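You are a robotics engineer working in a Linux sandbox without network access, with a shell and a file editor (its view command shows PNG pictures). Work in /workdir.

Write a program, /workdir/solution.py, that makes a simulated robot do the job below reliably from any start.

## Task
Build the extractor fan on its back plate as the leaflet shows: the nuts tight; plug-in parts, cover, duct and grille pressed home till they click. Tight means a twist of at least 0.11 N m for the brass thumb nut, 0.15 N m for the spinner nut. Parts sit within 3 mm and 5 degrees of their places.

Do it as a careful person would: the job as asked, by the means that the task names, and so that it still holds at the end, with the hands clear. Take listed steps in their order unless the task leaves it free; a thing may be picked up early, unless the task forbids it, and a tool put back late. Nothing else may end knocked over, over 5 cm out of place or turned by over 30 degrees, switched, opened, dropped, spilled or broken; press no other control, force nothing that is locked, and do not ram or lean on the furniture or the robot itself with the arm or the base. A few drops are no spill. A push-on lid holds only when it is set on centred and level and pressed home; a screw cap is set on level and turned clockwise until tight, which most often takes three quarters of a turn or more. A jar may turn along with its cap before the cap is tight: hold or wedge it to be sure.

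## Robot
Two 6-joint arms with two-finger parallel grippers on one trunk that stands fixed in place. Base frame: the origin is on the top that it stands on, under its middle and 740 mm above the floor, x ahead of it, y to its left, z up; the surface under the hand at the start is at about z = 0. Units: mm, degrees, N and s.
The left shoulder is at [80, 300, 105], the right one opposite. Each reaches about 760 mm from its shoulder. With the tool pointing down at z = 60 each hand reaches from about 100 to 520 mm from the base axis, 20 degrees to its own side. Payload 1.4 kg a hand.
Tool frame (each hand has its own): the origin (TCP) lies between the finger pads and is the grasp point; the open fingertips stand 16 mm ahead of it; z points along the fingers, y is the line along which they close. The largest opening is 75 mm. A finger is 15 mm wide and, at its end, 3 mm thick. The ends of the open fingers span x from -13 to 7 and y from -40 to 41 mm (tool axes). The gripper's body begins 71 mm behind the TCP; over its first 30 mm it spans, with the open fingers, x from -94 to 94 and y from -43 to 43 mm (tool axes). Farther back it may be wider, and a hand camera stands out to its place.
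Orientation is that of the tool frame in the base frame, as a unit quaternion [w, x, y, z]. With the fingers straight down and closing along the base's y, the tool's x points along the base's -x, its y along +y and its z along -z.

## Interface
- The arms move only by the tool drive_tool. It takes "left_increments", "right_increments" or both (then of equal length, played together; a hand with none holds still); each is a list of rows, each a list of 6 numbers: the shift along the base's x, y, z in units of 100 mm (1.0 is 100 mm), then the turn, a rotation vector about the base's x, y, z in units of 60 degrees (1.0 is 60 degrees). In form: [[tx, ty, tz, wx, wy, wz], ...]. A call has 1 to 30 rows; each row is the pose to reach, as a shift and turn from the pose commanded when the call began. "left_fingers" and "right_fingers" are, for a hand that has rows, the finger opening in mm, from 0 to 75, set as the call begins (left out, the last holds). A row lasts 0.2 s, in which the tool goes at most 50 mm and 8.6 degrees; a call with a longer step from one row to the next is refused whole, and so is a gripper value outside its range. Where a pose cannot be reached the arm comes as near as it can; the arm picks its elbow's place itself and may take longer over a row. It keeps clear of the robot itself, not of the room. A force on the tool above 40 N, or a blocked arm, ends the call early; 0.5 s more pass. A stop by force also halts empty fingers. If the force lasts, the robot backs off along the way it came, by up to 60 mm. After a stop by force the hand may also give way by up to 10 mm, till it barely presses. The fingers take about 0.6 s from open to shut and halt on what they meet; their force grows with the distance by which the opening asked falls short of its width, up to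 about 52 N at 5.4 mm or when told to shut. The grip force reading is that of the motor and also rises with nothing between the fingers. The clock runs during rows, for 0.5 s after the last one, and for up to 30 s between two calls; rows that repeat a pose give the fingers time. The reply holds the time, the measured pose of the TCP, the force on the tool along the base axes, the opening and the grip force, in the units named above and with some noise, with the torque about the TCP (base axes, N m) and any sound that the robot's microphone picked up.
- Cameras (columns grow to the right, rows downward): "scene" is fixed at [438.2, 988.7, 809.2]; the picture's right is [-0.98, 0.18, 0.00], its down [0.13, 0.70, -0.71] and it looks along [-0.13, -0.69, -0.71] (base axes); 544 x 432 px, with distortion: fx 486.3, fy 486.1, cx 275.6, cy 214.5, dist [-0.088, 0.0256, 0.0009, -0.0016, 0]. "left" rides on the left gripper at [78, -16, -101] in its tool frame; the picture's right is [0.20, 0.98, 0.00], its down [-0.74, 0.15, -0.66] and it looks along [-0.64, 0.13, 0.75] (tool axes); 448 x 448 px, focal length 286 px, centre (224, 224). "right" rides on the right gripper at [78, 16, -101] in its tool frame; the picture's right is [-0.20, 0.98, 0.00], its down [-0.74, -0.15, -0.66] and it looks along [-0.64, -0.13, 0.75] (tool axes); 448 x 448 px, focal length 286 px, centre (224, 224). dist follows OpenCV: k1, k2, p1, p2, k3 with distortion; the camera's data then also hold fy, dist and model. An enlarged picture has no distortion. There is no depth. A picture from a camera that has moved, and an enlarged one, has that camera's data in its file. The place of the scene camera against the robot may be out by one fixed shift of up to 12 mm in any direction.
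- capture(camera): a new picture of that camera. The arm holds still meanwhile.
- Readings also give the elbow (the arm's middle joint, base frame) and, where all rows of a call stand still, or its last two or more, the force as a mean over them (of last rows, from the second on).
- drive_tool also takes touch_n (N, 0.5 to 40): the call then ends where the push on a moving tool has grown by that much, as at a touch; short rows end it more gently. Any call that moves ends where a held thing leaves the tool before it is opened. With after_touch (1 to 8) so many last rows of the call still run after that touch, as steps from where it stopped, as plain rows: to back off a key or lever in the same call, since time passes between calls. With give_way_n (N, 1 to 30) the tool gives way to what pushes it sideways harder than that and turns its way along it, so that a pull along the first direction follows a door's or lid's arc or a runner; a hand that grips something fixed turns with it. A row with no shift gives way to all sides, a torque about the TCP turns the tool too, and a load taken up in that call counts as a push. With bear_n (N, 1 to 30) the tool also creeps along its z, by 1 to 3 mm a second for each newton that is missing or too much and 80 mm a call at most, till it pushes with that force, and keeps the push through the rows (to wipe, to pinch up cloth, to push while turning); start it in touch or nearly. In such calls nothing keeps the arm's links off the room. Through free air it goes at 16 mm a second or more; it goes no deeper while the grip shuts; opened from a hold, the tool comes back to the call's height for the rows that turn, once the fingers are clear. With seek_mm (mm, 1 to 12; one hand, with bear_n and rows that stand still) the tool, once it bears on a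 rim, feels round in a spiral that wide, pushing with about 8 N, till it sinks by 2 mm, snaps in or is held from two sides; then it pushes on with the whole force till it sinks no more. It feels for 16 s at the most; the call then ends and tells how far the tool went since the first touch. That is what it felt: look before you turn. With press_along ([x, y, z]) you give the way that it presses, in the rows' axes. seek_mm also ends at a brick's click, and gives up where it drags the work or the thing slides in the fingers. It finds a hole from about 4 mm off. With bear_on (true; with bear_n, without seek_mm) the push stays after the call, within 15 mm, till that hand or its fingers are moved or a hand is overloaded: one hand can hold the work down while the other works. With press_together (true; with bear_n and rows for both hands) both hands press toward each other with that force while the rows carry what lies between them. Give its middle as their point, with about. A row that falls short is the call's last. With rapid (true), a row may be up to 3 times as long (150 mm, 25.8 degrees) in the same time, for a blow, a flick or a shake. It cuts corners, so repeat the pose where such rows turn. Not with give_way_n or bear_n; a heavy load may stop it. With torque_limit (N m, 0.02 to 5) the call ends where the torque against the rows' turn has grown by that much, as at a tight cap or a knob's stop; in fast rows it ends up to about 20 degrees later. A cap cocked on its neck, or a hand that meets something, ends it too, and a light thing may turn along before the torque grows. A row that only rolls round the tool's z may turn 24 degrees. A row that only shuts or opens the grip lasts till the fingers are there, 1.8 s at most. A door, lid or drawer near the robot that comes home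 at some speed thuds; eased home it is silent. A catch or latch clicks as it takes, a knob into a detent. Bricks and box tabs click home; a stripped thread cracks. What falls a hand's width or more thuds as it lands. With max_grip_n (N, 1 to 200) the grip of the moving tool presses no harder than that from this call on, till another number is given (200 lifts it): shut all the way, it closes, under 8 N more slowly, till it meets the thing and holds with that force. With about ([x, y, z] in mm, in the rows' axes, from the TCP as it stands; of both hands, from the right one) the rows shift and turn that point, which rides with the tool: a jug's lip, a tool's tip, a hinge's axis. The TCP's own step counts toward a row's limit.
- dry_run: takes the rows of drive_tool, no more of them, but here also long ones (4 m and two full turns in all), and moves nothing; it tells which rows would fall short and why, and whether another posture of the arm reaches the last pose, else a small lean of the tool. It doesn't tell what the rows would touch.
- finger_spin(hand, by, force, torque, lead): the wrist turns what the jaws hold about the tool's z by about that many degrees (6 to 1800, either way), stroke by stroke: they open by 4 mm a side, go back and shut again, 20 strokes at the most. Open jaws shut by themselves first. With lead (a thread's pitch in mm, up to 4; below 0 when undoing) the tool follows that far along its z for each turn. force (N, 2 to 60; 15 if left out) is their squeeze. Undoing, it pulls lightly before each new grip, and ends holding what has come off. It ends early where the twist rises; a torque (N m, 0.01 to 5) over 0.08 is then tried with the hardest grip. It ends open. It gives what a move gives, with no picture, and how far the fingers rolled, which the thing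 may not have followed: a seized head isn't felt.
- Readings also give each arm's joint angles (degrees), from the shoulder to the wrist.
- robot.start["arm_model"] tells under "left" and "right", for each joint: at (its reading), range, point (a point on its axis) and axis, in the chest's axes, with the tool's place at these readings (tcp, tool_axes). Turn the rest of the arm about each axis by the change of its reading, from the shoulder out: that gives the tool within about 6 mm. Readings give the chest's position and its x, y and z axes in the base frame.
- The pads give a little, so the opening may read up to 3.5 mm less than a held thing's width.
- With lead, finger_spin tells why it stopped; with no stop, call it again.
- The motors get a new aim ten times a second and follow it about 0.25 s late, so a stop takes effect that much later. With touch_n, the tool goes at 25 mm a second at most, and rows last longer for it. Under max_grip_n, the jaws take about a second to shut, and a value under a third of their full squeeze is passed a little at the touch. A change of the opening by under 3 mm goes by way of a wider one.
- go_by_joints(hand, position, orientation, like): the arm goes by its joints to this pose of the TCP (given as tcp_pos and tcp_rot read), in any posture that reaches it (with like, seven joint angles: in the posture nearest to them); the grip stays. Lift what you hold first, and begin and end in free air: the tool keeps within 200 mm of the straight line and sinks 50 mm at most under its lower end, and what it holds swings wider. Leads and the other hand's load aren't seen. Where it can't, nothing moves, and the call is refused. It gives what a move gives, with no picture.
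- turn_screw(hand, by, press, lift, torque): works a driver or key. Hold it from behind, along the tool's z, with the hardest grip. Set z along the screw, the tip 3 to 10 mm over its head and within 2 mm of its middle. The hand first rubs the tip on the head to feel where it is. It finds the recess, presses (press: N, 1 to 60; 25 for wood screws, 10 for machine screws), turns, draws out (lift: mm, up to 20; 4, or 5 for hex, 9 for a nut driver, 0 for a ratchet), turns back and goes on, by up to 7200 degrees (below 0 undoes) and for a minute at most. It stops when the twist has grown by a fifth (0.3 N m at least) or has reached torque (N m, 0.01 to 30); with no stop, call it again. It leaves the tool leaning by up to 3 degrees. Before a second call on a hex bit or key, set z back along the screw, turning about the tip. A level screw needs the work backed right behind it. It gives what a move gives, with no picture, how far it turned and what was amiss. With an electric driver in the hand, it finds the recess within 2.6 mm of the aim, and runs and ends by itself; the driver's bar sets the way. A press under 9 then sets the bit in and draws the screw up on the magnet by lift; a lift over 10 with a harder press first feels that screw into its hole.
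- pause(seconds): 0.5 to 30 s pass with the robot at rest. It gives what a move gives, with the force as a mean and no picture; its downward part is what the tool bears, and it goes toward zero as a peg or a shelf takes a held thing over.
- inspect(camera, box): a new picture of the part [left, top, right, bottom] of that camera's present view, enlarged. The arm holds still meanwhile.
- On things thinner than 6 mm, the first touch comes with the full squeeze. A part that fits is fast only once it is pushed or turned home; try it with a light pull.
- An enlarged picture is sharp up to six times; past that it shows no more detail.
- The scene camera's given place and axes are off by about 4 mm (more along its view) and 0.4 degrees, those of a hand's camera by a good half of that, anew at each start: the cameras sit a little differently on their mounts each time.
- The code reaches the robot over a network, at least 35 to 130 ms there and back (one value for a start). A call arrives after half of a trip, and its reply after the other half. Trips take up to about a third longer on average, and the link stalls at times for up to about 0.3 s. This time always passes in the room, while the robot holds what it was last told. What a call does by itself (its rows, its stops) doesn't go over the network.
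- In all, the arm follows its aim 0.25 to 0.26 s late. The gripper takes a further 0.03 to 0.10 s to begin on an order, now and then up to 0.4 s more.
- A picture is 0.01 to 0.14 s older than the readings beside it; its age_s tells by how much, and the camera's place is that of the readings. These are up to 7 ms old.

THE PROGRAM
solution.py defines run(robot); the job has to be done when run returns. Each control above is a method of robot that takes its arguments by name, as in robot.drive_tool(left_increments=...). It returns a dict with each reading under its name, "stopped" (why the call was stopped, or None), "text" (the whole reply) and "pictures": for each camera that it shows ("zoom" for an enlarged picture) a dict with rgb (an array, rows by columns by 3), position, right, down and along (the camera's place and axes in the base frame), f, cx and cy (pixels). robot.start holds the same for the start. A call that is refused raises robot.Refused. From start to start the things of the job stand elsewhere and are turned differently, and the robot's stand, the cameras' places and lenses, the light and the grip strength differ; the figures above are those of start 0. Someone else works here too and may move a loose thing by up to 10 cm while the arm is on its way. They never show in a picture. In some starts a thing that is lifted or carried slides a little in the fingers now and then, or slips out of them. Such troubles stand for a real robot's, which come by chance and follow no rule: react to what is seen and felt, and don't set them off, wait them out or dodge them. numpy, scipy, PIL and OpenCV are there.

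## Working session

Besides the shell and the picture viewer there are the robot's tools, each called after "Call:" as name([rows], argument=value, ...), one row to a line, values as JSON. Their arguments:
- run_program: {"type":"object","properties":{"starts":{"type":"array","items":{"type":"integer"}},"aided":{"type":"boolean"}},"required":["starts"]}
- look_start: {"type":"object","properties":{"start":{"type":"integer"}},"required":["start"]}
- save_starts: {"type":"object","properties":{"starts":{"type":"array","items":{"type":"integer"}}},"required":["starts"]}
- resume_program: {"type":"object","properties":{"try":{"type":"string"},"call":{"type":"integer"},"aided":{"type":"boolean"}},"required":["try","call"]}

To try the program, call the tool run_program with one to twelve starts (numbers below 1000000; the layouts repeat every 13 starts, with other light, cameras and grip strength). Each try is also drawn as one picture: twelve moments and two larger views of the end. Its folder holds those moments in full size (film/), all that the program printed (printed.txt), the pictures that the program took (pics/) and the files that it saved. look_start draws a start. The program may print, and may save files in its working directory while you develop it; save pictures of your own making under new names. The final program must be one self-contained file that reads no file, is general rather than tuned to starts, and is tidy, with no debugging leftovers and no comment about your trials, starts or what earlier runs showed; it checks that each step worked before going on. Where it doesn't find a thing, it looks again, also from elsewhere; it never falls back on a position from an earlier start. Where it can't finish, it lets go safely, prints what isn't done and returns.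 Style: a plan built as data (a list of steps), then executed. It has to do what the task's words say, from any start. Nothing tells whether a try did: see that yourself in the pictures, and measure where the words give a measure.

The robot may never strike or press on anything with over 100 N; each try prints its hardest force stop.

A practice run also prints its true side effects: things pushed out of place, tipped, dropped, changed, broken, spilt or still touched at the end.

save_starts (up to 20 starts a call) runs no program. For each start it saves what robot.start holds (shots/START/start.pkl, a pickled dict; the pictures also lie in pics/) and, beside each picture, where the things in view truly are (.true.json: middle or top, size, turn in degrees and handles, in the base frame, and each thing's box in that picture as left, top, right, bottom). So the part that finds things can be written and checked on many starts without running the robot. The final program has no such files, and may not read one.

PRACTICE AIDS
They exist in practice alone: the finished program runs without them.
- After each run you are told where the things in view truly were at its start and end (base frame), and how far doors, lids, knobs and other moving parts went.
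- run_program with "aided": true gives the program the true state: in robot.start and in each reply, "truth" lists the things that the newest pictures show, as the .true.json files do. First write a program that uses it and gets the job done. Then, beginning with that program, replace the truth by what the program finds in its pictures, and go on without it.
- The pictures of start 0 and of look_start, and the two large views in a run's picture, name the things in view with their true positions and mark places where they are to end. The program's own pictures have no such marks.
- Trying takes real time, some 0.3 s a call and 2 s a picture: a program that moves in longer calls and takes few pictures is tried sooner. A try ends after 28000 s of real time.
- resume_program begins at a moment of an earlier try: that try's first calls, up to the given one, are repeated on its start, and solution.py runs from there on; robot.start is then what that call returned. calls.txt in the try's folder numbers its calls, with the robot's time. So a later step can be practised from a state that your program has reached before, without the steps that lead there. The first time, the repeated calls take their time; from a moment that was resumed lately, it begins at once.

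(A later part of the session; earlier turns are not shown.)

```bash
cd /workdir && ls src dev runs && wc -l src/*.py dev/*.py
```

```text
dev:
__pycache__
cam.py
dimfit.py
exp1.py
exp2.py
kin.py
lib.py
maps.py
mock.py
parts_par.py
plate_par.py
t1.py
t10.py
t11.py
t12.py
t13.py
t14.py
t15.py
t16.py
t17.py
t2.py
t3.py
t4.py
t5.py
t6.py
t7.py
t8.py
t9.py
xlib.py

runs:
002_start6
003_start6
004_start6
005_start6
006_start6
007_start6
008_start0
008_start10
008_start9
009_start0
009_start10
010_start4
011_start4
012_start0
012_start4
012_start9
013_start0
013_start4
013_start9
014_start17
014_start22
015_start4
016_start4

src:
a_geometry.py
b_solids.py
c_models.py
d_vision.py
e_arm.py
f_gauge.py
g_room.py
h_grips.py
i_bench.py
j_handling.py
   109 src/a_geometry.py
   184 src/b_solids.py
    96 src/c_models.py
   209 src/d_vision.py
   226 src/e_arm.py
    80 src/f_gauge.py
   100 src/g_room.py
    99 src/h_grips.py
    66 src/i_bench.py
    79 src/j_handling.py
    32 dev/cam.py
    34 dev/dimfit.py
    53 dev/exp1.py
    68 dev/exp2.py
    40 dev/kin.py
    20 dev/lib.py
    20 dev/maps.py
    52 dev/mock.py
    30 dev/parts_par.py
    20 dev/plate_par.py
    18 dev/t1.py
    12 dev/t10.py
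    23 dev/t11.py
    36 dev/t12.py
    16 dev/t13.py
     9 dev/t14.py
    24 dev/t15.py
    30 dev/t16.py
    18 dev/t17.py
    13 dev/t2.py
    33 dev/t3.py
    10 dev/t4.py
    38 dev/t5.py
    19 dev/t6.py
    35 dev/t7.py
    16 dev/t8.py
    18 dev/t9.py
    30 dev/xlib.py
  2015 total
```

```bash
cd /workdir && cat src/a_geometry.py src/b_solids.py src/c_models.py
```

```text
"""Builds the extractor fan on its back plate, in the order of the leaflet.

Everything is found with the hand cameras, by fitting solid models to the edges in their pictures.
The back plate serves as the gauge that shows where the hands truly are.
Lengths are in mm, joint angles in degrees; a pose is a 4 x 4 matrix.
"""
from dataclasses import dataclass
from functools import cached_property, lru_cache

import cv2
import numpy as np
from scipy.spatial import ConvexHull
from scipy.spatial.transform import Rotation

# ---------------------------------------------------------------------------------------------- geometry

X, Y, Z = np.eye(3)
DOWN = np.diag([-1.0, 1.0, -1.0])


def norm(v):
    return np.linalg.norm(v, axis=-1)


def unit(v):
    return v / np.maximum(norm(v), 1e-12)[..., None]


def turn(degrees):
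    """The rotation matrix of a rotation vector given in degrees."""
    return cv2.Rodrigues(np.radians(np.asarray(degrees, float)))[0]


def turn_of(R):
    """The rotation vector, in degrees, of a rotation matrix or a pose."""
    return np.degrees(Rotation.from_matrix(R[..., :3, :3]).as_rotvec())


def pose(p=(0, 0, 0), R=None):
    T = np.eye(4)
    T[:3, 3] = p
    if R is not None:
        T[:3, :3] = R
    return T


def standing(x, y, yaw=0.0, z=0.0):
    return pose((x, y, z), turn(Z * yaw))


def inverse(T):
    return pose(-T[:3, 3] @ T[:3, :3], T[:3, :3].T)


def carry(T, points):
    return np.asarray(points, float) @ T[:3, :3].T + T[:3, 3]


def twist(step):
    """The pose of a shift and a rotation vector."""
    return pose(step[:3], turn(step[3:]))


def twist_of(T):
    return np.r_[T[:3, 3], turn_of(T)]


def shifted(T, by):
    return pose(T[:3, 3] + by, T[:3, :3])


def gap(A, B):
    """The shift and the turn, in base axes, that lead from pose A to pose B."""
    return np.r_[B[:3, 3] - A[:3, 3], turn_of(B[:3, :3] @ A[:3, :3].T)]


def between(A, B, share):
    step = gap(A, B) * share
    return pose(A[:3, 3] + step[:3], turn(step[3:]) @ A[:3, :3])


def yaw_of(T):
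    return np.degrees(np.arctan2(T[1, 0] - T[0, 1], T[0, 0] + T[1, 1]))


def tilt_of(T):
    return np.degrees(np.arccos(np.clip(T[2, 2], -1, 1)))


def wrap(angle, period=360.0):
    return (angle + period / 2) % period - period / 2


def heading(degrees):
    a = np.radians(degrees)
    return np.stack([np.cos(a), np.sin(a), np.zeros_like(a)], -1)


def adjust(misses, state, rounds=4):
    """The state at which the misses, given in standard deviations, are least; large ones count for less."""
    for round_number in range(rounds):
        miss = misses(state)
        J = np.stack([(misses(state + 1e-3 * d) - miss) / 1e-3 for d in np.eye(len(state))], 1)
        step, trust = np.zeros(len(state)), np.ones(len(miss))
        for _ in range(6 if round_number else 1):
            step = -np.linalg.solve(J.T @ (J * trust[:, None]) + 1e-6 * np.eye(len(state)), J.T @ (trust * miss))
            trust = 1 / (1 + ((miss + J @ step) / 4) ** 2)
        state = state + step
    return state


# ---------------------------------------------------------------------------------------------- solids

def tone(rgb):
    """Colours on a log scale, where light, exposure and colour cast drop out of differences."""
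    return np.log(np.asarray(rgb, np.float32) + 8.0)


class Solid:
    """A piece of a model: `edges` holds points on its edges, their directions and the two faces' normals."""

    def __init__(self, colour, side, bevel, edges, corners, traced):
        self.tones = np.array([tone(colour), tone(np.multiply(colour, 0.72) if side is None else side)])
        self.bevel, self.edges, self.corners, self.traced = bevel, edges, corners, traced

    def outline(self, eye):
        return self.edges


class Hull(Solid):
    """The convex hull of some points."""

    def __init__(self, points, colour, side=None, bevel=0.0, step=2.5, traced=True):
        points = np.asarray(points, float)
        hull = ConvexHull(points)
        _, first = np.unique(hull.equations.round(6) + 0.0, axis=0, return_index=True)
        self.planes = hull.equations[first]
        found = {}
        for i, triangle in enumerate(hull.simplices):
            for k, j in enumerate(hull.neighbors[i]):
                normals = hull.equations[[i, j], :3]
                if normals[0] @ normals[1] < 0.999:
                    found[tuple(sorted(np.delete(triangle, k)))] = normals
        rows = []
        for (i, j), normals in sorted(found.items()):
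            a, b = points[i], points[j]
            n = int((norm(b - a) - 2 * bevel) / step + 0.37)
            rows += [[a + (b - a) * (k + 1) / (n + 1), unit(b - a), *normals] for k in range(n)]
        super().__init__(colour, side, bevel, np.array(rows).reshape(-1, 4, 3), points, traced)

    def hit(self, eye, rays):
        """How far along each ray the solid begins, and the upward part of its normal there."""
        slope = rays @ self.planes[:, :3].T
        t = -(self.planes[:, :3] @ eye + self.planes[:, 3]) / np.where(abs(slope) < 1e-9, 1e-9, slope)
        entries = np.where(slope <= -1e-9, t, -np.inf)
        face = entries.argmax(1)
        near, far = entries.max(1), np.where(slope > -1e-9, t, np.inf).min(1)
        return np.where((near < far) & (near > 0), near, np.inf), self.planes[face, :3]

    def distance(self, points):
        return (points @ self.planes[:, :3].T + self.planes[:, 3]).max(-1)


class Round(Solid):
    """An upright cylinder or cone, with a bore if given."""

    def __init__(self, radius, z0, z1, colour, side=None, at=(0, 0), top_radius=None, bore=0.0, bevel=0.0,
                 step=1.5, traced=True):
        self.at, self.z0, self.z1, self.bore, self.step = np.array([*at, 0.0]), z0, z1, bore, step
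        self.radius = radius
        self.flare = 0.0 if top_radius is None else (top_radius - radius) / (z1 - z0)
        out = heading(np.linspace(0, 360, int(np.clip(6.3 * radius / step, 16, 90)), endpoint=False))
        wall = unit(out - self.flare * Z)
        rims = [(self.radius_at(z0), z0, -Z, wall), (self.radius_at(z1), z1, Z, wall)]
        if bore:
            rims += [(bore, z0, -Z, -out), (bore, z1, Z, -out)]
        edges = np.concatenate([np.stack([self.at + r * out + z * Z, np.cross(Z, out), 0 * out + face, other], 1)
                                for r, z, face, other in rims])
        super().__init__(colour, side, bevel, edges, edges[::2, 0], traced)

    def radius_at(self, z):
        return self.radius + self.flare * (z - self.z0)

    def outline(self, eye):
        """The rims, and the two lines along which the wall turns away from the eye."""
        to_eye = eye - self.at
        share = self.radius_at(eye[2]) / max(norm(to_eye[:2]), 1e-6)
        count = int((self.z1 - self.z0 - 2 * self.bevel) / self.step)
        if abs(share) >= 1 or count < 1:
            return self.edges
        z = np.linspace(self.z0, self.z1, count + 2)[1:-1, None]
        rows = [self.edges]
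        for sign in (-1, 1):
            out = heading(np.degrees(np.arctan2(to_eye[1], to_eye[0]) + sign * np.arccos(share)))
            wall, along = unit(out - self.flare * Z), unit(Z + self.flare * out)
            lean = 0.02 * np.cross(wall, along)
            rows.append(np.stack(np.broadcast_arrays(self.at + self.radius_at(z) * out + z * Z, along,
                                                     wall + lean, wall - lean), 1))
        return np.concatenate(rows)

    def hit(self, eye, rays):
        o = eye - self.at
        dz = np.where(abs(rays[:, 2]) < 1e-9, 1e-9, rays[:, 2])
        ends = np.sort(np.array([self.z0 - o[2], self.z1 - o[2]])[:, None] / dz, 0)

        def inside(radius, flare):
            a = rays[:, 0] ** 2 + rays[:, 1] ** 2 - (flare * dz) ** 2
            a = np.where(abs(a) < 1e-12, 1e-12, a)
            b = rays[:, :2] @ o[:2] - radius * flare * dz
            square = b * b - a * (o[:2] @ o[:2] - radius ** 2)
            root = np.sqrt(np.maximum(square, 0)) / abs(a)
            low, high = -b / a - root, -b / a + root
            widening = flare * dz > 0
            return (np.where(a > 0, np.where(square > 0, low, np.inf), np.where(widening, high, -np.inf)),
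                    np.where(a > 0, high, np.where(widening, np.inf, low)))

        low, high = inside(self.radius_at(o[2]), self.flare)
        near, far = np.maximum(low, ends[0]), np.minimum(high, ends[1])
        normal = np.where((ends[0] >= low)[:, None], -np.sign(dz)[:, None] * Z, unit(X - self.flare * Z))
        if self.bore:
            low, high = inside(self.bore, 0.0)
            hollow = (low < near) & (near < high)
            near, normal = np.where(hollow, high, near), np.where(hollow[:, None], X, normal)
        return np.where((near < far) & (near > 0), near, np.inf), normal

    def distance(self, points):
        r, z = norm(points[..., :2] - self.at[:2]), points[..., 2]
        outside = np.maximum((r - self.radius_at(z)) / np.hypot(1, self.flare), self.bore - r if self.bore else -r - 99)
        return np.maximum(outside, np.maximum(self.z0 - z, z - self.z1))


def block(xs, ys, zs, colour, place=np.eye(4), **options):
    return Hull(carry(place, [(x, y, z) for x in xs for y in ys for z in zs]), colour, **options)


class Model:
    def __init__(self, solids):
        self.solids = solids
        self.corners = np.concatenate([s.corners for s in solids])
        self.low, self.high = self.corners.min(0), self.corners.max(0)
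        self.middle = (self.low + self.high) / 2
        self.reach = norm(self.corners - self.middle).max()

    def distance(self, points):
        return np.min([s.distance(points) for s in self.solids], 0)

    @cached_property
    def cloud(self):
        """Points all over the surface."""
        spacing = np.clip(self.reach / 7, 3, 10)
        grid = np.stack(np.meshgrid(*[np.linspace(a + 0.01, b - 0.01, int((b - a) / spacing) + 2)
                                      for a, b in zip(self.low, self.high)]), -1).reshape(-1, 3)
        depth = -self.distance(grid)
        points = np.concatenate([s.corners for s in self.solids] + [s.edges[:, 0] for s in self.solids]
                                + [grid[(depth > 0) & (depth < spacing / 2)]])
        return points[np.unique(np.round(points / spacing * 1.5), axis=0, return_index=True)[1]]


@dataclass(eq=False)
class Body:
    """A model at a pose. An unsure one only hides things: the edges next to it are not used."""
    model: Model
    T: np.ndarray
    unsure: bool = False

    def moved(self, by):
        return Body(self.model, by @ self.T, self.unsure)

    @property
    def middle(self):
        return carry(self.T, self.model.middle)


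def cast(bodies, eye, rays):
    """For each ray the distance, the tone and the number of the first solid that it meets (-1: the table)."""
    depth = np.where(rays[:, 2] < -1e-6, -eye[2] / np.minimum(rays[:, 2], -1e-6), 1e5) + 0.5
    tones = np.tile(tone(TABLE), (len(rays), 1))
    which = np.full(len(rays), -1)
    first = 0
    for body in bodies:
        to_middle = body.middle - eye
        near = np.flatnonzero(to_middle @ to_middle - (rays @ to_middle) ** 2 < (body.model.reach + 1) ** 2)
        if len(near):
            R = body.T[:3, :3]
            own_eye, own_rays = (eye - body.T[:3, 3]) @ R, rays[near] @ R
            for k, solid in enumerate(body.model.solids):
                t, normal = solid.hit(own_eye, own_rays)
                met = t < depth[near]
                at = near[met]
                depth[at], which[at] = t[met], first + k
                tones[at] = np.nan if body.unsure else solid.tones[(abs(normal[met, 2]) < 0.5).astype(int)]
        first += len(body.model.solids)
    return depth, tones, which


# ---------------------------------------------------------------------------------------------- models

TABLE, WHITE, WOOD, VENT = (58, 82, 68), (170, 168, 158), (135, 95, 55), (98, 98, 96)
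RED, YELLOW, BLACK, BLUE = (135, 38, 35), (160, 118, 28), (30, 30, 30), (40, 70, 115)
BRASS, OLIVE, STEEL, COPPER, GREY = (150, 115, 45), (66, 64, 24), (92, 92, 90), (75, 42, 18), (115, 115, 112)

# The plate's frame lies on the table under the middle of the duct ring, with x toward the sockets.
DECK = 18.0
STUD_ANGLES = (90.0, 210.0, 330.0)
STUDS = 44 * heading(np.array(STUD_ANGLES))
STUD_TOP, RING_TOP, SOCKET_TOP, SOCKET_X = DECK + 24, DECK + 6, DECK + 6.3, 96.0


def plate_model():
    solids = [block((-92, 142), (-88, 88), (0, 12), WOOD, bevel=2, step=5),
              block((-73, 123), (-73, 73), (12, DECK), WHITE, bevel=2, step=5),
              Round(58.9, DECK, RING_TOP - 0.3, WHITE, bore=55.1, bevel=0.4),
              Round(12.3, DECK, SOCKET_TOP - 0.3, YELLOW, at=(SOCKET_X, 40), bore=9.45, bevel=0.3, step=2)]
    for k, half in zip(range(-2, 3), (16.0, 44.35, 53.0, 44.35, 16.0)):
        solids.append(block((-half, half), 21.04 * k + np.array([-9.3, 9.3]), (DECK - 1, DECK + 0.1), VENT,
                            side=VENT, step=3))
    solids += [Round(3, DECK, STUD_TOP, STEEL, at=stud[:2], bevel=0.8) for stud in STUDS]
    for sign in (-1, 1):
        for y, a, b, colour in ((0, 14.5, 8.5, RED), (-40, 10.5, 9.5, BLACK)):
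            for xs, ys in (((sign * a, sign * (a + 2.75)), (-b - 2.75, b + 2.75)),
                           ((-a, a), (sign * b, sign * (b + 2.75)))):
                solids.append(block(xs, ys, (DECK, SOCKET_TOP), colour, standing(SOCKET_X, y), bevel=0.5, step=2))
        solids.append(block((SOCKET_X - 18.5, SOCKET_X + 18.5), (sign * 56.5, sign * 59.5), (DECK, DECK + 4.6), WHITE,
                            bevel=0.5))
        solids += [block((x - 10, x + 10), (sign * 69, sign * 85.2), (12, DECK + 1.8), STEEL, bevel=0.8) for x in (-58, 55)]
    return Model(solids)


def motor_model():
    solids = [Round(21, 0, 15, STEEL, (50, 62, 55), bevel=0.5), Round(21.2, 15, 25, COPPER, COPPER),
              Round(21, 25, 32, STEEL, (70, 75, 70), bevel=1.5), Round(8.6, 32, 36, STEEL, bevel=0.5),
              Round(4, 36, 78, STEEL, (80, 88, 80), bevel=0.8)]
    for angle, stud in zip(STUD_ANGLES, STUDS):
        solids += [Round(9, 10, 12.5, STEEL, at=stud[:2], bore=3.7, bevel=0.3),
                   block((15, 39), (-7, 7), (10, 12.5), STEEL, standing(0, 0, angle), bevel=0.5)]
    return Model(solids)


def impeller_model():
    blades = [block((15, 53), (-12.8, 12.8), (-0.9, 0.9), BLUE, standing(0, 0, angle, 9.4) @ pose(R=turn(32 * X)),
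                    side=BLUE, bevel=0.5) for angle in range(0, 360, 60)]
    return Model([Round(19.3, 0, 30, BLUE, bore=4.1, bevel=1)] + blades)


def grille_model():
    rings = [Round(25 + 8.54 * k, 7.8, 10.3, WHITE, bore=22.1 + 8.54 * k, step=4) for k in range(4)]
    return Model([Round(58.5, 0, 7.8, WHITE, bore=54.65, bevel=0.3), Round(62.5, 7.8, 10.3, WHITE, bore=54.65, bevel=0.3),
                  Round(17.3, 7.8, 24, WHITE, bevel=1)] + rings)


MODELS = {
    "grommet": Model([Round(8, 0, 10, BLACK, (20, 20, 20), bore=3.4, bevel=0.6, step=1)]),
    "motor": motor_model(),
    "thumb nut": Model([Round(6.2, 0, 7, BRASS, OLIVE, bevel=0.4, step=1),
                        Round(8.45, 7, 22, BRASS, OLIVE, bore=3.2, bevel=0.5, step=1)]),
    "damp sensor": Model([block((-10, 10), (-9, 9), (0, 26), BLACK, bevel=1.3, step=1.3)]),
    "timer": Model([block((-14, 14), (-8, 8), (0, 30), RED, bevel=1, step=1.3)]),
    "capacitor": Model([Round(9, 0, 32, YELLOW, bevel=1.4, step=1), Round(7.45, 31, 32.1, VENT, VENT, step=1)]),
    "cover": Model([block((-22, 22), (-63, 63), (0, 42), WHITE, bevel=2.3)]),
    "impeller": impeller_model(),
    "spinner nut": Model([Round(13, 0, 13, GREY, (70, 72, 70), bevel=0.5, step=1),
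                          Round(13, 13, 20, GREY, GREY, top_radius=8, bevel=0.5, step=1)]),
    "duct": Model([Round(62.5, 0, 92, WHITE, bore=59.35, bevel=0.5)]),
    "grille": grille_model(),
}
PLATE = plate_model()
LEAFLET = Model([Hull([(x, y + back, z) for x in (-210, 210) for y, z in ((-96.5, 0), (55, 265)) for back in (0, 4)],
                      WHITE, WHITE, step=6), block((-210, 210), (-94, 96.5), (0, 3), WHITE, step=6)])
MAST = Model([Round(48, 0, 40, GREY), Round(36, 40, 110, BLACK),
              Hull([(x + dx, dy, z) for x, z in ((0, 100), (-110, 480)) for dx in (-26, 26) for dy in (-26, 26)], BLACK)])
ARM_FOOT = Model([block((-42, 42), (-102, 102), (0, 6), BLACK), Round(52, 6, 140, BLACK)])

# Sections through a finger, in the tool's frame: z, the x of its back, and its thickness.
FINGER = ((16, -5.5, 2.0), (0, -19.5, 4.8), (-12, -28, 7), (-48, -54, 22))
TIP = FINGER[0][0]


def finger_solids(opening):
    return [Hull([(x, sign * (opening / 2 + y), z) for z, back, thick in pair
                  for x, y in ((back, 0), (7, 0), (7, thick), (back, 2))], BLACK, BLACK, bevel=0.5, step=1.5)
            for pair in zip(FINGER, FINGER[1:]) for sign in (-1, 1)]


@lru_cache(None)
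def hand_model(opening):
    wide = opening / 2 + 25
    return Model(finger_solids(opening)
                 + [block((-60, 7), (sign * opening / 2, sign * wide), (-62, -48), BLACK, traced=False) for sign in (-1, 1)]
                 + [block((-94, -5), (-max(wide, 43), max(wide, 43)), (-101, -52), BLACK, traced=False)])
```

```bash
cd /workdir && cat src/d_vision.py src/e_arm.py
```

```text
# ---------------------------------------------------------------------------------------------- vision

# Hues as the logs of red and of blue over green, less those of the table.
HUES = {"table": (0.0, 0.0), "grey": (0.31, 0.13), "red": (1.2, 0.12), "yellow": (0.5, -0.85), "wood": (0.64, -0.3),
        "blue": (-0.15, 0.58)}


class View:
    """A picture without distortion, and the pose of its camera as the robot reads it."""

    def __init__(self, picture):
        self.rgb = np.ascontiguousarray(picture["rgb"])
        self.size = np.array(self.rgb.shape[1::-1])
        self.f, self.centre = picture["f"], np.array([picture["cx"], picture["cy"]]) - 0.5
        axes = np.array([picture["right"], picture["down"], picture["along"]], float).T
        self.read = pose(picture["position"], Rotation.from_matrix(axes).as_matrix())
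        self.smooth = cv2.GaussianBlur(self.rgb.astype(np.float32), (0, 0), 0.7)

    def project(self, points):
        """Pixels of points in the camera's frame."""
        return points[..., :2] / np.maximum(points[..., 2:], 1.0) * self.f + self.centre

    def rays(self, pixels):
        flat = (np.asarray(pixels, float) - self.centre) / self.f
        return unit(np.concatenate([flat, np.ones_like(flat[..., :1])], -1))

    def holds(self, pixels, margin=0):
        return ((pixels >= margin) & (pixels <= self.size - 1 - margin)).all(-1)

    def sample(self, pixels, image=None):
        at = pixels.astype(np.float32).reshape(len(pixels), -1, 2)
        image = self.smooth if image is None else image
        values = cv2.remap(image, at[..., 0], at[..., 1], cv2.INTER_LINEAR, borderMode=cv2.BORDER_REPLICATE)
        return values.reshape(pixels.shape[:-1] + image.shape[2:])

    @cached_property
    def hues(self):
        """A mask for each hue; the green table shows the colour cast of the picture."""
        tones = tone(self.smooth)
        chroma = tones[..., ::2] - tones[..., 1:2]
        green = (chroma[..., 0] < -0.18) & (chroma[..., 1] < 0.05) & (chroma[..., 1] > -0.5) & (tones[..., 1] > 3.7)
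        table = np.median(chroma[green], 0) if green.mean() > 0.02 else tone(TABLE)[::2] - tone(TABLE)[1]
        nearest = np.argmin([norm(chroma - table - hue) for hue in HUES.values()], 0)
        return {name: nearest == k for k, name in enumerate(HUES)}

    def spot(self, camera, pixels, z):
        """Where the rays through some pixels meet the level z."""
        rays = self.rays(pixels) @ camera[:3, :3].T
        return camera[:3, 3] + rays * ((z - camera[2, 3]) / np.minimum(rays[..., 2], -0.01))[..., None]


def patches(mask, least):
    """The pixels of each connected patch of a mask that has at least so many."""
    count, labels, stats, _ = cv2.connectedComponentsWithStats(mask.astype(np.uint8))
    return [np.argwhere(labels == k)[:, ::-1] for k in range(1, count) if stats[k, cv2.CC_STAT_AREA] >= least]


def vivid(difference):
    """Weighs a difference of tones so that hue counts for more than brightness, which shadows change."""
    return difference - 0.6 * difference.mean(-1, keepdims=True)


@dataclass
class Edges:
    """Edge points that a view should show: their places, directions across them, and contrasts."""
    view: View
    points: np.ndarray
    across: np.ndarray
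    contrast: np.ndarray
    weight: np.ndarray
    source: np.ndarray

    def pixels(self, camera):
        to_camera = inverse(camera)
        at = self.view.project(carry(to_camera, self.points))
        return at, unit(self.view.project(carry(to_camera, self.points + 0.1 * self.across)) - at)


def edge_points(body, eye):
    """Points on the outline and the creases of a body seen from eye, and the ways across them."""
    own_eye = carry(inverse(body.T), eye)
    parts = [(k, s.outline(own_eye)) for k, s in enumerate(body.model.solids) if s.traced]
    owner = np.concatenate([np.full(len(e), k) for k, e in parts])
    point, along, one, other = np.concatenate([e for _, e in parts]).transpose(1, 0, 2)
    bevel = np.array([s.bevel for s in body.model.solids])[owner, None]
    sight = unit(point - own_eye)
    faces = ((one * sight).sum(1) < 0).astype(int) + ((other * sight).sum(1) < 0)
    across = unit(np.cross(along, sight))
    across *= np.where((across * (one + other)).sum(1) < 0, -1, 1)[:, None]
    core = point - bevel * (one + other) / (1 + (one * other).sum(1))[:, None]
    point = core + bevel * np.where((faces == 2)[:, None], unit(one + other), across)
    faces[abs((along * sight).sum(1)) > 0.97] = 0
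    return carry(body.T, point), across @ body.T[:3, :3].T, faces, owner, bevel[:, 0]


def expected_edges(view, camera, targets, others):
    """The edges of the target bodies that are in plain sight from the camera's pose."""
    eye, rows, first = camera[:3, 3], [], 0
    for body in targets:
        point, across, faces, owner, bevel = edge_points(body, eye)
        rows.append((point, across, faces, owner + first, bevel))
        first += len(body.model.solids)
    point, across, faces, owner, bevel = map(np.concatenate, zip(*rows))
    local = carry(inverse(camera), point)
    source = np.flatnonzero((faces > 0) & (local[:, 2] > 20) & view.holds(view.project(local), 4))
    point, across, faces, owner, bevel = (a[source] for a in (point, across, faces, owner, bevel))
    distance = norm(point - eye)
    aside = np.maximum(1.5 * distance / view.f, 0.3) + 0.45 * bevel
    rays = unit(np.concatenate([point + s * aside[:, None] * across for s in (-1, 1)]) - eye)
    depth, tones, which = (a.reshape(2, len(point), *a.shape[1:]) for a in cast(targets + others, eye, rays))
    contrast = np.nan_to_num(vivid(tones[1] - tones[0]))
    slack = 4 * aside + 1
    plain = ((which[0] == owner) & (depth > distance - slack).all(0) & (norm(contrast) > 0.12)
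             & ((faces == 1) | (which[1] == owner)))
    weight = np.minimum(norm(contrast) / 0.4, 1) * np.where(faces == 2, 1 / (1.5 + 2 * bevel), 1)
    return Edges(view, point[plain], across[plain], unit(contrast[plain]), weight[plain], source[plain])


def edge_strength(change, contrast):
    """How much a change of tone looks like the contrast that is expected."""
    along = (change * contrast).sum(-1)
    return np.maximum(along, 0) * (along / np.maximum(norm(change), 1e-6)) ** 2


def trace(edges, camera, span):
    """Looks across each edge point, span pixels each way. Gives the pixels found and their clearness."""
    at, normal = edges.pixels(camera)
    steps = np.arange(-int(span) - 3, int(span) + 4)
    line = at[:, None] + steps[:, None] * normal[:, None]
    sideways = normal[:, None, ::-1] * (1.2, -1.2)
    colours = sum(edges.view.sample(line + k * sideways) for k in (-1, 0, 1)) / 3
    tones = tone(colours)
    strength = edge_strength(vivid(tones[:, 2:] - tones[:, :-2]), edges.contrast[:, None])
    peak = (strength[:, 1:-1] >= strength[:, :-2]) & (strength[:, 1:-1] >= strength[:, 2:])
    merit = peak * np.sqrt(strength[:, 1:-1]) * np.exp(-0.7 * (steps[2:-2] / span) ** 2)
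    best, row = merit[:, 1:-1].argmax(1) + 2, np.arange(len(at))
    slope = colours[:, 2:] - colours[:, :-2]
    rise = np.maximum((slope * unit(slope[row, best])[:, None]).sum(-1), 0) ** 2
    around = np.arange(-2, 3)
    rise = rise[row[:, None], best[:, None] + around]
    offset = steps[1:-1][best] + rise @ around / np.maximum(rise.sum(1), 1e-12)
    clear = np.clip((strength[row, best] - 0.02) / 0.06, 0, 1) * (merit[row, best - 1] > 0)
    return at + offset[:, None] * normal, normal, clear


def best_shift(edges, camera, span):
    """The shift of the picture, up to span pixels, at which the edges match best, and how well."""
    at, normal = edges.pixels(camera)
    pick = np.linspace(0, len(at) - 1, min(len(at), 160)).astype(int)
    step = max(1.0, span / 16)
    grid = np.arange(-span, span + 0.1, step)
    shifts = np.stack(np.meshgrid(grid, grid), -1).reshape(-1, 2)
    tones = tone(cv2.GaussianBlur(edges.view.smooth, (0, 0), 0.5 * step))
    spots, reach = at[pick, None] + shifts, (step + 0.5) * normal[pick, None]
    change = vivid(edges.view.sample(spots + reach, tones) - edges.view.sample(spots - reach, tones))
    strength = np.minimum(edge_strength(change, edges.contrast[pick, None]), 0.2) / 0.2
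    merit = edges.weight[pick] @ strength / edges.weight[pick].sum() * (1 - 0.1 * (norm(shifts) / span) ** 2)
    return shifts[merit.argmax()], merit.max()


@dataclass
class Fit:
    move: np.ndarray
    match: float
    count: int
    spread: np.ndarray


def fit(views, camera, targets, others, frame, prior, spans):
    """Finds the move of the target bodies that lays their edges on those in the views.

    The move is sought as a twist of `frame` whose parts have the standard deviations `prior`; spans are the
    widths of the search (mm), round by round.
    """
    state, prior = np.zeros(6), np.asarray(prior, float)
    result = Fit(np.eye(4), 0.0, 0, prior)
    for span in spans:
        move = frame @ twist(state) @ inverse(frame)
        found = []
        for view in views:
            edges = expected_edges(view, camera, [b.moved(move) for b in targets], others)
            if len(edges.points):
                scale = view.f / np.median(norm(edges.points - camera[:3, 3]))
                reach = np.clip(span * scale, 2.5, 40)
                own = carry(inverse(move @ frame), edges.points)
                found.append((view, own, *trace(edges, camera, reach), edges.weight, reach, max(0.5, 0.12 * scale)))
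        count = sum(len(f[1]) for f in found)
        if count < 12:
            return result
        weight, clear = (np.concatenate([f[k] for f in found]) for k in (5, 4))
        reach, noise = (np.concatenate([np.full(len(f[1]), f[k]) for f in found]) for k in (6, 7))

        def misses(s):
            T = inverse(camera) @ frame @ twist(s)
            return np.concatenate([((view.project(carry(T, own)) - seen) * normal).sum(1)
                                   for view, own, seen, normal, *_ in found])

        for shrink in (1.0, 0.6, 0.35, 0.25):
            miss = misses(state)
            J = np.stack([(misses(state + 0.01 * d) - miss) / 0.01 for d in np.eye(6)], 1)
            width = np.maximum(reach * shrink, 1.5 * noise)
            trust = weight * clear / (1 + (miss / width) ** 2) ** 2 / (4 * noise ** 2)
            H = J.T @ (J * trust[:, None]) + np.diag(prior ** -2)
            state = state - np.linalg.solve(H, J.T @ (trust * miss) + state / prior ** 2)
        match = weight @ (clear * (abs(misses(state)) < 2.5 * noise)) / weight.sum()
        result = Fit(frame @ twist(state) @ inverse(frame), match, count, np.sqrt(np.diag(np.linalg.inv(H))))
    return result


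# ---------------------------------------------------------------------------------------------- arms

LIMITS = np.array([[-148, 173], [-88, 118], [2, 175], [-88, 88], [2, 178], [-118, 118]], float)
UPPER_ARM, FOREARM, FOREARM_ANGLE, WRIST_DROP = 264.0, np.hypot(245, 60), np.degrees(np.arctan2(245, 60)), 74.0
WRIST_TO_TCP = np.array([44.0, 0.0, 166.26])
MOUNTS = {"left": twist([78.18, -16.14, -99.42, -34.37, -27.98, 74.69]),
          "right": twist([78.18, 16.12, -99.92, -29.53, -36.18, 96.82])}

# Friction leaves each joint this far short of its aim. A pulse, a one-row jerk of the aim, moves it by
# PULSE_GAIN times what the pulse has beyond PULSE_START (backward, forward).
FRICTION = np.array([0.45, 1.1, 0.75, 0.7, 0.65, 0.5])
PULSE_START = np.array([[0.65, 0.65], [2.2, 2.0], [1.55, 1.07], [1.1, 1.1], [1.0, 1.0], [0.9, 0.9]])
PULSE_GAIN = np.array([0.3, 0.55, 0.55, 0.36, 0.38, 0.38])

# What readings leave out: the joints' offsets, the sag of joints 2 to 5 under weight, the shift and lean of the
# arm's foot, and a twist of the camera's mount.
FLAW_MEAN = np.r_[0, 0, 0, 0, 0, 0, 0.45, 1.0, 2.4, 4.5, 0, 0, 0, 0, -0.7, 0, 0, 0, 0, 0, 0]
FLAW_SPREAD = np.r_[0.4, 0.5, 0.7, 3, 1, 2, 0.15, 0.4, 1.2, 2, 15, 5, 3, 0.8, 0.8, 2, 2, 2, 0.15, 0.15, 0.15]


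def upright(degrees):
    """The direction in the arm's plane, as (outward, upward), that leans by so much from the vertical."""
    a = np.radians(degrees)
    return np.array([np.sin(a), np.cos(a)])


class Chain:
    """The geometry of one arm with its flaws: where the hand truly is at given readings of the joints."""

    def __init__(self, name, flaws=0 * FLAW_MEAN):
        self.name, self.flaws = name, flaws
        self.side = 1 if name == "left" else -1
        self.foot = twist(np.r_[flaws[10:15], 0] + (60, 300 * self.side, 0, 0, 0, 0))
        self.base = self.foot[:3, 3]
        self.mount = MOUNTS[name] @ twist(flaws[15:])

    def bones(self, q):
        """Shoulder, elbow, wrist joint and wrist middle in the arm's plane, and the hand's turn against that plane."""
        pitch = q[1] + q[2] + q[3] - 180
        points = np.cumsum([(20, 105), UPPER_ARM * upright(q[1]), FOREARM * upright(q[1] + q[2] - 90 + FOREARM_ANGLE),
                            -WRIST_DROP * upright(pitch)], 0)
        return points, turn(Y * pitch) @ turn(X * self.side * (q[4] - 90)) @ turn(Z * self.side * q[5]) @ DOWN

    def slack(self, q):
        """By how much the joints truly stand beyond their readings."""
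        points, R = self.bones(q)
        shoulder, elbow, joint, middle = points[:, 0]
        hand = middle + 60 * R[0, 2]
        loads = [0, elbow + 1.3 * joint + 0.9 * hand - 3.2 * shoulder, 1.3 * joint + 0.9 * hand - 2.2 * elbow,
                 0.9 * hand + 0.4 * middle - 1.3 * joint, -54 * self.side * R[1, 2], 0]
        return self.flaws[:6] + np.r_[0, self.flaws[6:10], 0] * loads / 1000

    def skeleton(self, q):
        """The true points of the joints, and the true pose of the tool."""
        q = q + self.slack(q)
        points, R = self.bones(q)
        swing = self.foot[:3, :3] @ turn(-Z * self.side * q[0])
        points = self.base + points @ swing[:, ::2].T
        return points, pose(points[-1] + swing @ R @ WRIST_TO_TCP, swing @ R)

    def tool(self, q):
        return self.skeleton(q)[1]

    def camera(self, q):
        return self.tool(q) @ self.mount

    def jacobian(self, q, point=np.zeros(3)):
        """The shift and turn of a point of the tool for one degree of each joint."""
        here = self.tool(q) @ pose(point)
        return np.stack([gap(here, self.tool(q + 0.01 * d) @ pose(point)) * 100 for d in np.eye(6)], 1)

    def solve(self, T, margin=2.0):
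        """The joint readings that bring the tool to T, or None if they would come within margin of a limit."""
        T = inverse(self.foot) @ T
        middle = T[:3, 3] - T[:3, :3] @ WRIST_TO_TCP
        azimuth = np.degrees(np.arctan2(middle[1], middle[0]))
        M = turn(-Z * azimuth) @ T[:3, :3] @ DOWN
        pitch, lean, roll = np.degrees([np.arctan2(M[0, 2], M[2, 2]), -np.arcsin(np.clip(M[1, 2], -1, 1)),
                                        np.arctan2(M[1, 0], M[1, 1])])
        span = np.array([norm(middle[:2]) - 20, middle[2] - 105]) + WRIST_DROP * upright(pitch)
        length = norm(span)
        if not 40 < length < UPPER_ARM + FOREARM - 2:
            return None
        direction = np.degrees(np.arctan2(*span))
        upper, fore = (np.degrees(np.arccos((length ** 2 + a * a - b * b) / (2 * a * length)))
                       for a, b in ((UPPER_ARM, FOREARM), (FOREARM, UPPER_ARM)))
        q2, q3 = direction - upper, upper + fore + 90 - FOREARM_ANGLE
        true = np.array([-self.side * azimuth, q2, q3, pitch + 180 - q2 - q3, 90 + self.side * lean, self.side * roll])
        q = true - self.slack(true - self.slack(true - self.flaws[:6]))
        return q if ((q > LIMITS[:, 0] + margin) & (q < LIMITS[:, 1] - margin)).all() else None


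class Arm:
    """Moves one arm by joint angles, and makes up for the friction in its joints."""

    def __init__(self, robot, name):
        self.robot, self.name = robot, name
        self.ideal, self.chain = Chain(name), Chain(name, FLAW_MEAN)
        self.pulse_start = PULSE_START.copy()
        self.held = None
        self.note(robot.start)
        self.home, self.aim, self.aim_known = self.q, self.q, False

    def note(self, reply):
        """Takes in the readings; the finer reading of the tool's place sharpens those of the joints."""
        self.reply = reply
        q = np.delete(reply[f"{self.name}_joint angles"], 2)
        J = self.ideal.jacobian(q)[:3]
        miss = np.array(reply[f"{self.name}_tcp_pos"]) - self.ideal.tool(q)[:3, 3]
        self.q = q + J.T @ np.linalg.solve(J @ J.T + 4 * np.eye(3), miss)
        self.opening = reply[f"{self.name}_grip_width"]
        return reply

    @property
    def tool(self):
        return self.chain.tool(self.q)

    @property
    def camera(self):
        return self.chain.camera(self.q)

    def picture(self, box=None):
        if box is None:
            return View(self.robot.capture(camera=self.name)["pictures"][self.name])
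        return View(self.robot.inspect(camera=self.name, box=box)["pictures"]["zoom"])

    def drive(self, aims, fingers=None, **options):
        """Plays joint aims as rows. Gives the reason of an early stop, or None."""
        for first in range(0, len(aims), 30):
            origin = self.ideal.tool(self.aim)
            rows = [gap(origin, self.ideal.tool(q)) / np.repeat([100, 60], 3) for q in aims[first:first + 30]]
            orders = {f"{self.name}_increments": np.round(rows, 6).tolist()}
            if fingers is not None:
                orders[f"{self.name}_fingers"] = float(np.clip(fingers, 0, 75))
            reply = self.note(self.robot.drive_tool(**orders, **options))
            self.aim = aims[first + len(rows) - 1]
            if reply["stopped"] or "bear_n" in options:
                self.aim, self.aim_known = self.q, False
                return reply["stopped"]
        return None

    def anchor(self):
        """Makes the aim known again after a call that changed it by itself. The hand must be in free air."""
        if not self.aim_known:
            q = np.clip(self.q, LIMITS[:, 0] + 0.5, LIMITS[:, 1] - 0.5)
            T = self.ideal.tool(q)
            self.note(self.robot.go_by_joints(hand=self.name, position=T[:3, 3].tolist(), like=np.insert(q, 2, 0).tolist(),
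                                              orientation=np.roll(Rotation.from_matrix(T[:3, :3]).as_quat(), 1).tolist()))
            self.aim, self.aim_known = q, True

    def rows_along(self, path, speed):
        """Aims that follow a path of joint angles, easing in and out, at most speed mm a row."""
        path = np.array(path)
        poses = [self.ideal.tool(q) for q in path]
        steps = np.array([gap(A, B) for A, B in zip(poses, poses[1:])])
        effort = np.maximum(norm(steps[:, :3]) / speed, norm(steps[:, 3:]) / min(5.0, speed / 3))
        effort = np.r_[0, np.cumsum(np.maximum(effort, abs(np.diff(path, axis=0)).max(1) / 7) + 1e-9)]
        count = int(effort[-1] + 2.5)
        ramp = np.minimum(np.arange(count) + 0.7, count - np.arange(count) - 0.5).clip(0, 2.5)
        times = np.r_[0, np.cumsum(ramp)] / ramp.sum() * effort[-1]
        aims = np.stack([np.interp(times, effort, joint) for joint in path.T], 1)
        lead = FRICTION * np.clip(np.diff(aims, axis=0) / 0.02, -1, 1)
        return list(np.clip(aims[1:] + lead, LIMITS[:, 0] + 0.3, LIMITS[:, 1] - 0.3))

    def follow(self, path, speed=36.0, **options):
        rows = self.rows_along([self.q, *path], speed)
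        return self.drive(rows + [rows[-1]] * 2 + [path[-1]], **options)

    def pulse(self, step):
        """Moves the joints by a small step, and learns how hard a pulse each one needs."""
        before, joints, way = self.q, np.arange(6), (step > 0).astype(int)
        size = self.pulse_start[joints, way] + np.minimum(abs(step) / PULSE_GAIN, 2.2)
        jerk = np.clip(before + np.sign(step) * size, LIMITS[:, 0] + 0.3, LIMITS[:, 1] - 0.3)
        self.drive([jerk, before + np.clip(step, -0.8, 0.8)])
        short = (np.minimum(abs(step), 2.2 * PULSE_GAIN) - np.sign(step) * (self.q - before)) * (step != 0)
        self.pulse_start[joints, way] += 0.4 * np.clip(short / PULSE_GAIN, -0.6, 0.6)
        self.pulse_start = np.clip(self.pulse_start, 0.5 * PULSE_START, 1.5 * PULSE_START)

    def line(self, goal, start=None, margin=1.0):
        """Joint angles along the straight way of the tool to a goal, or None if a part of it is out of reach."""
        start = self.tool if start is None else start
        step = gap(start, goal)
        shares = np.linspace(0, 1, int(max(norm(step[:3]) / 6, norm(step[3:]) / 4)) + 2)[1:]
        path = [self.chain.solve(between(start, goal, share), margin) for share in shares]
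        return None if any(q is None for q in path) else path

    def trim(self, goal, point, within, lean=0.6, turn_within=0.3, above=0.0):
        """Brings a point of the tool to where it is at the goal pose, by pulses.

        The shoulder joint, which moves the tool up and down, is left short so that the point stays about `above`
        mm higher. The wrist does the fine work. Gives the joint angles that reach the goal by the shoulder alone.
        """
        J = self.chain.jacobian(self.q, point)
        weights = np.array([20, 20, 20, 1, 1, 0.5 / turn_within])
        for _ in range(14):
            error = gap(self.tool @ pose(point), goal @ pose(point))
            for joints in ([1, 3, 4, 5], [0, 1, 3, 4, 5], [1, 2, 3, 4, 5], [0, 1, 2, 3, 4, 5]):
                step = np.zeros(6)
                step[joints] = np.linalg.lstsq(J[:, joints] * weights[:, None], error * weights, rcond=None)[0]
                reached = self.q + step
                if (norm((error - J @ step)[3:5]) < lean
                        and ((reached > LIMITS[:, 0] + 0.8) & (reached < LIMITS[:, 1] - 0.8)).all()):
                    break
            final = self.q + step * (np.arange(6) == 1)
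            step[1] += above / J[2, 1]
            sideways = norm(J[:2].T) * abs(step)
            needed = (sideways > 0.6 * within) | (abs(step) > [9, 9, 9, 9, 9, turn_within])
            needed[1] = abs(step[1] * J[2, 1]) > max(1.0, 0.45 * above)
            if not needed[[1, 5]].any() and norm(J[:2] @ (step * (np.arange(6) != 1))) < within or not needed.any():
                break
            self.pulse(step * needed)
        return final

    def lower(self, final):
        """Goes the last few mm by the shoulder joint alone, while friction holds the others where they are."""
        step = final[1] - self.q[1]
        if abs(step) < 0.5:
            self.pulse(step * np.eye(6)[1])
        else:
            lead = np.sign(step) * FRICTION[1]
            self.drive([self.q + np.eye(6)[1] * (share * step + lead) for share in (0.3, 0.6, 0.9, 1, 1)] + [final])

    def grip(self, opening, rows=3, **options):
        return self.drive([self.aim] * rows, fingers=opening, **options)
```

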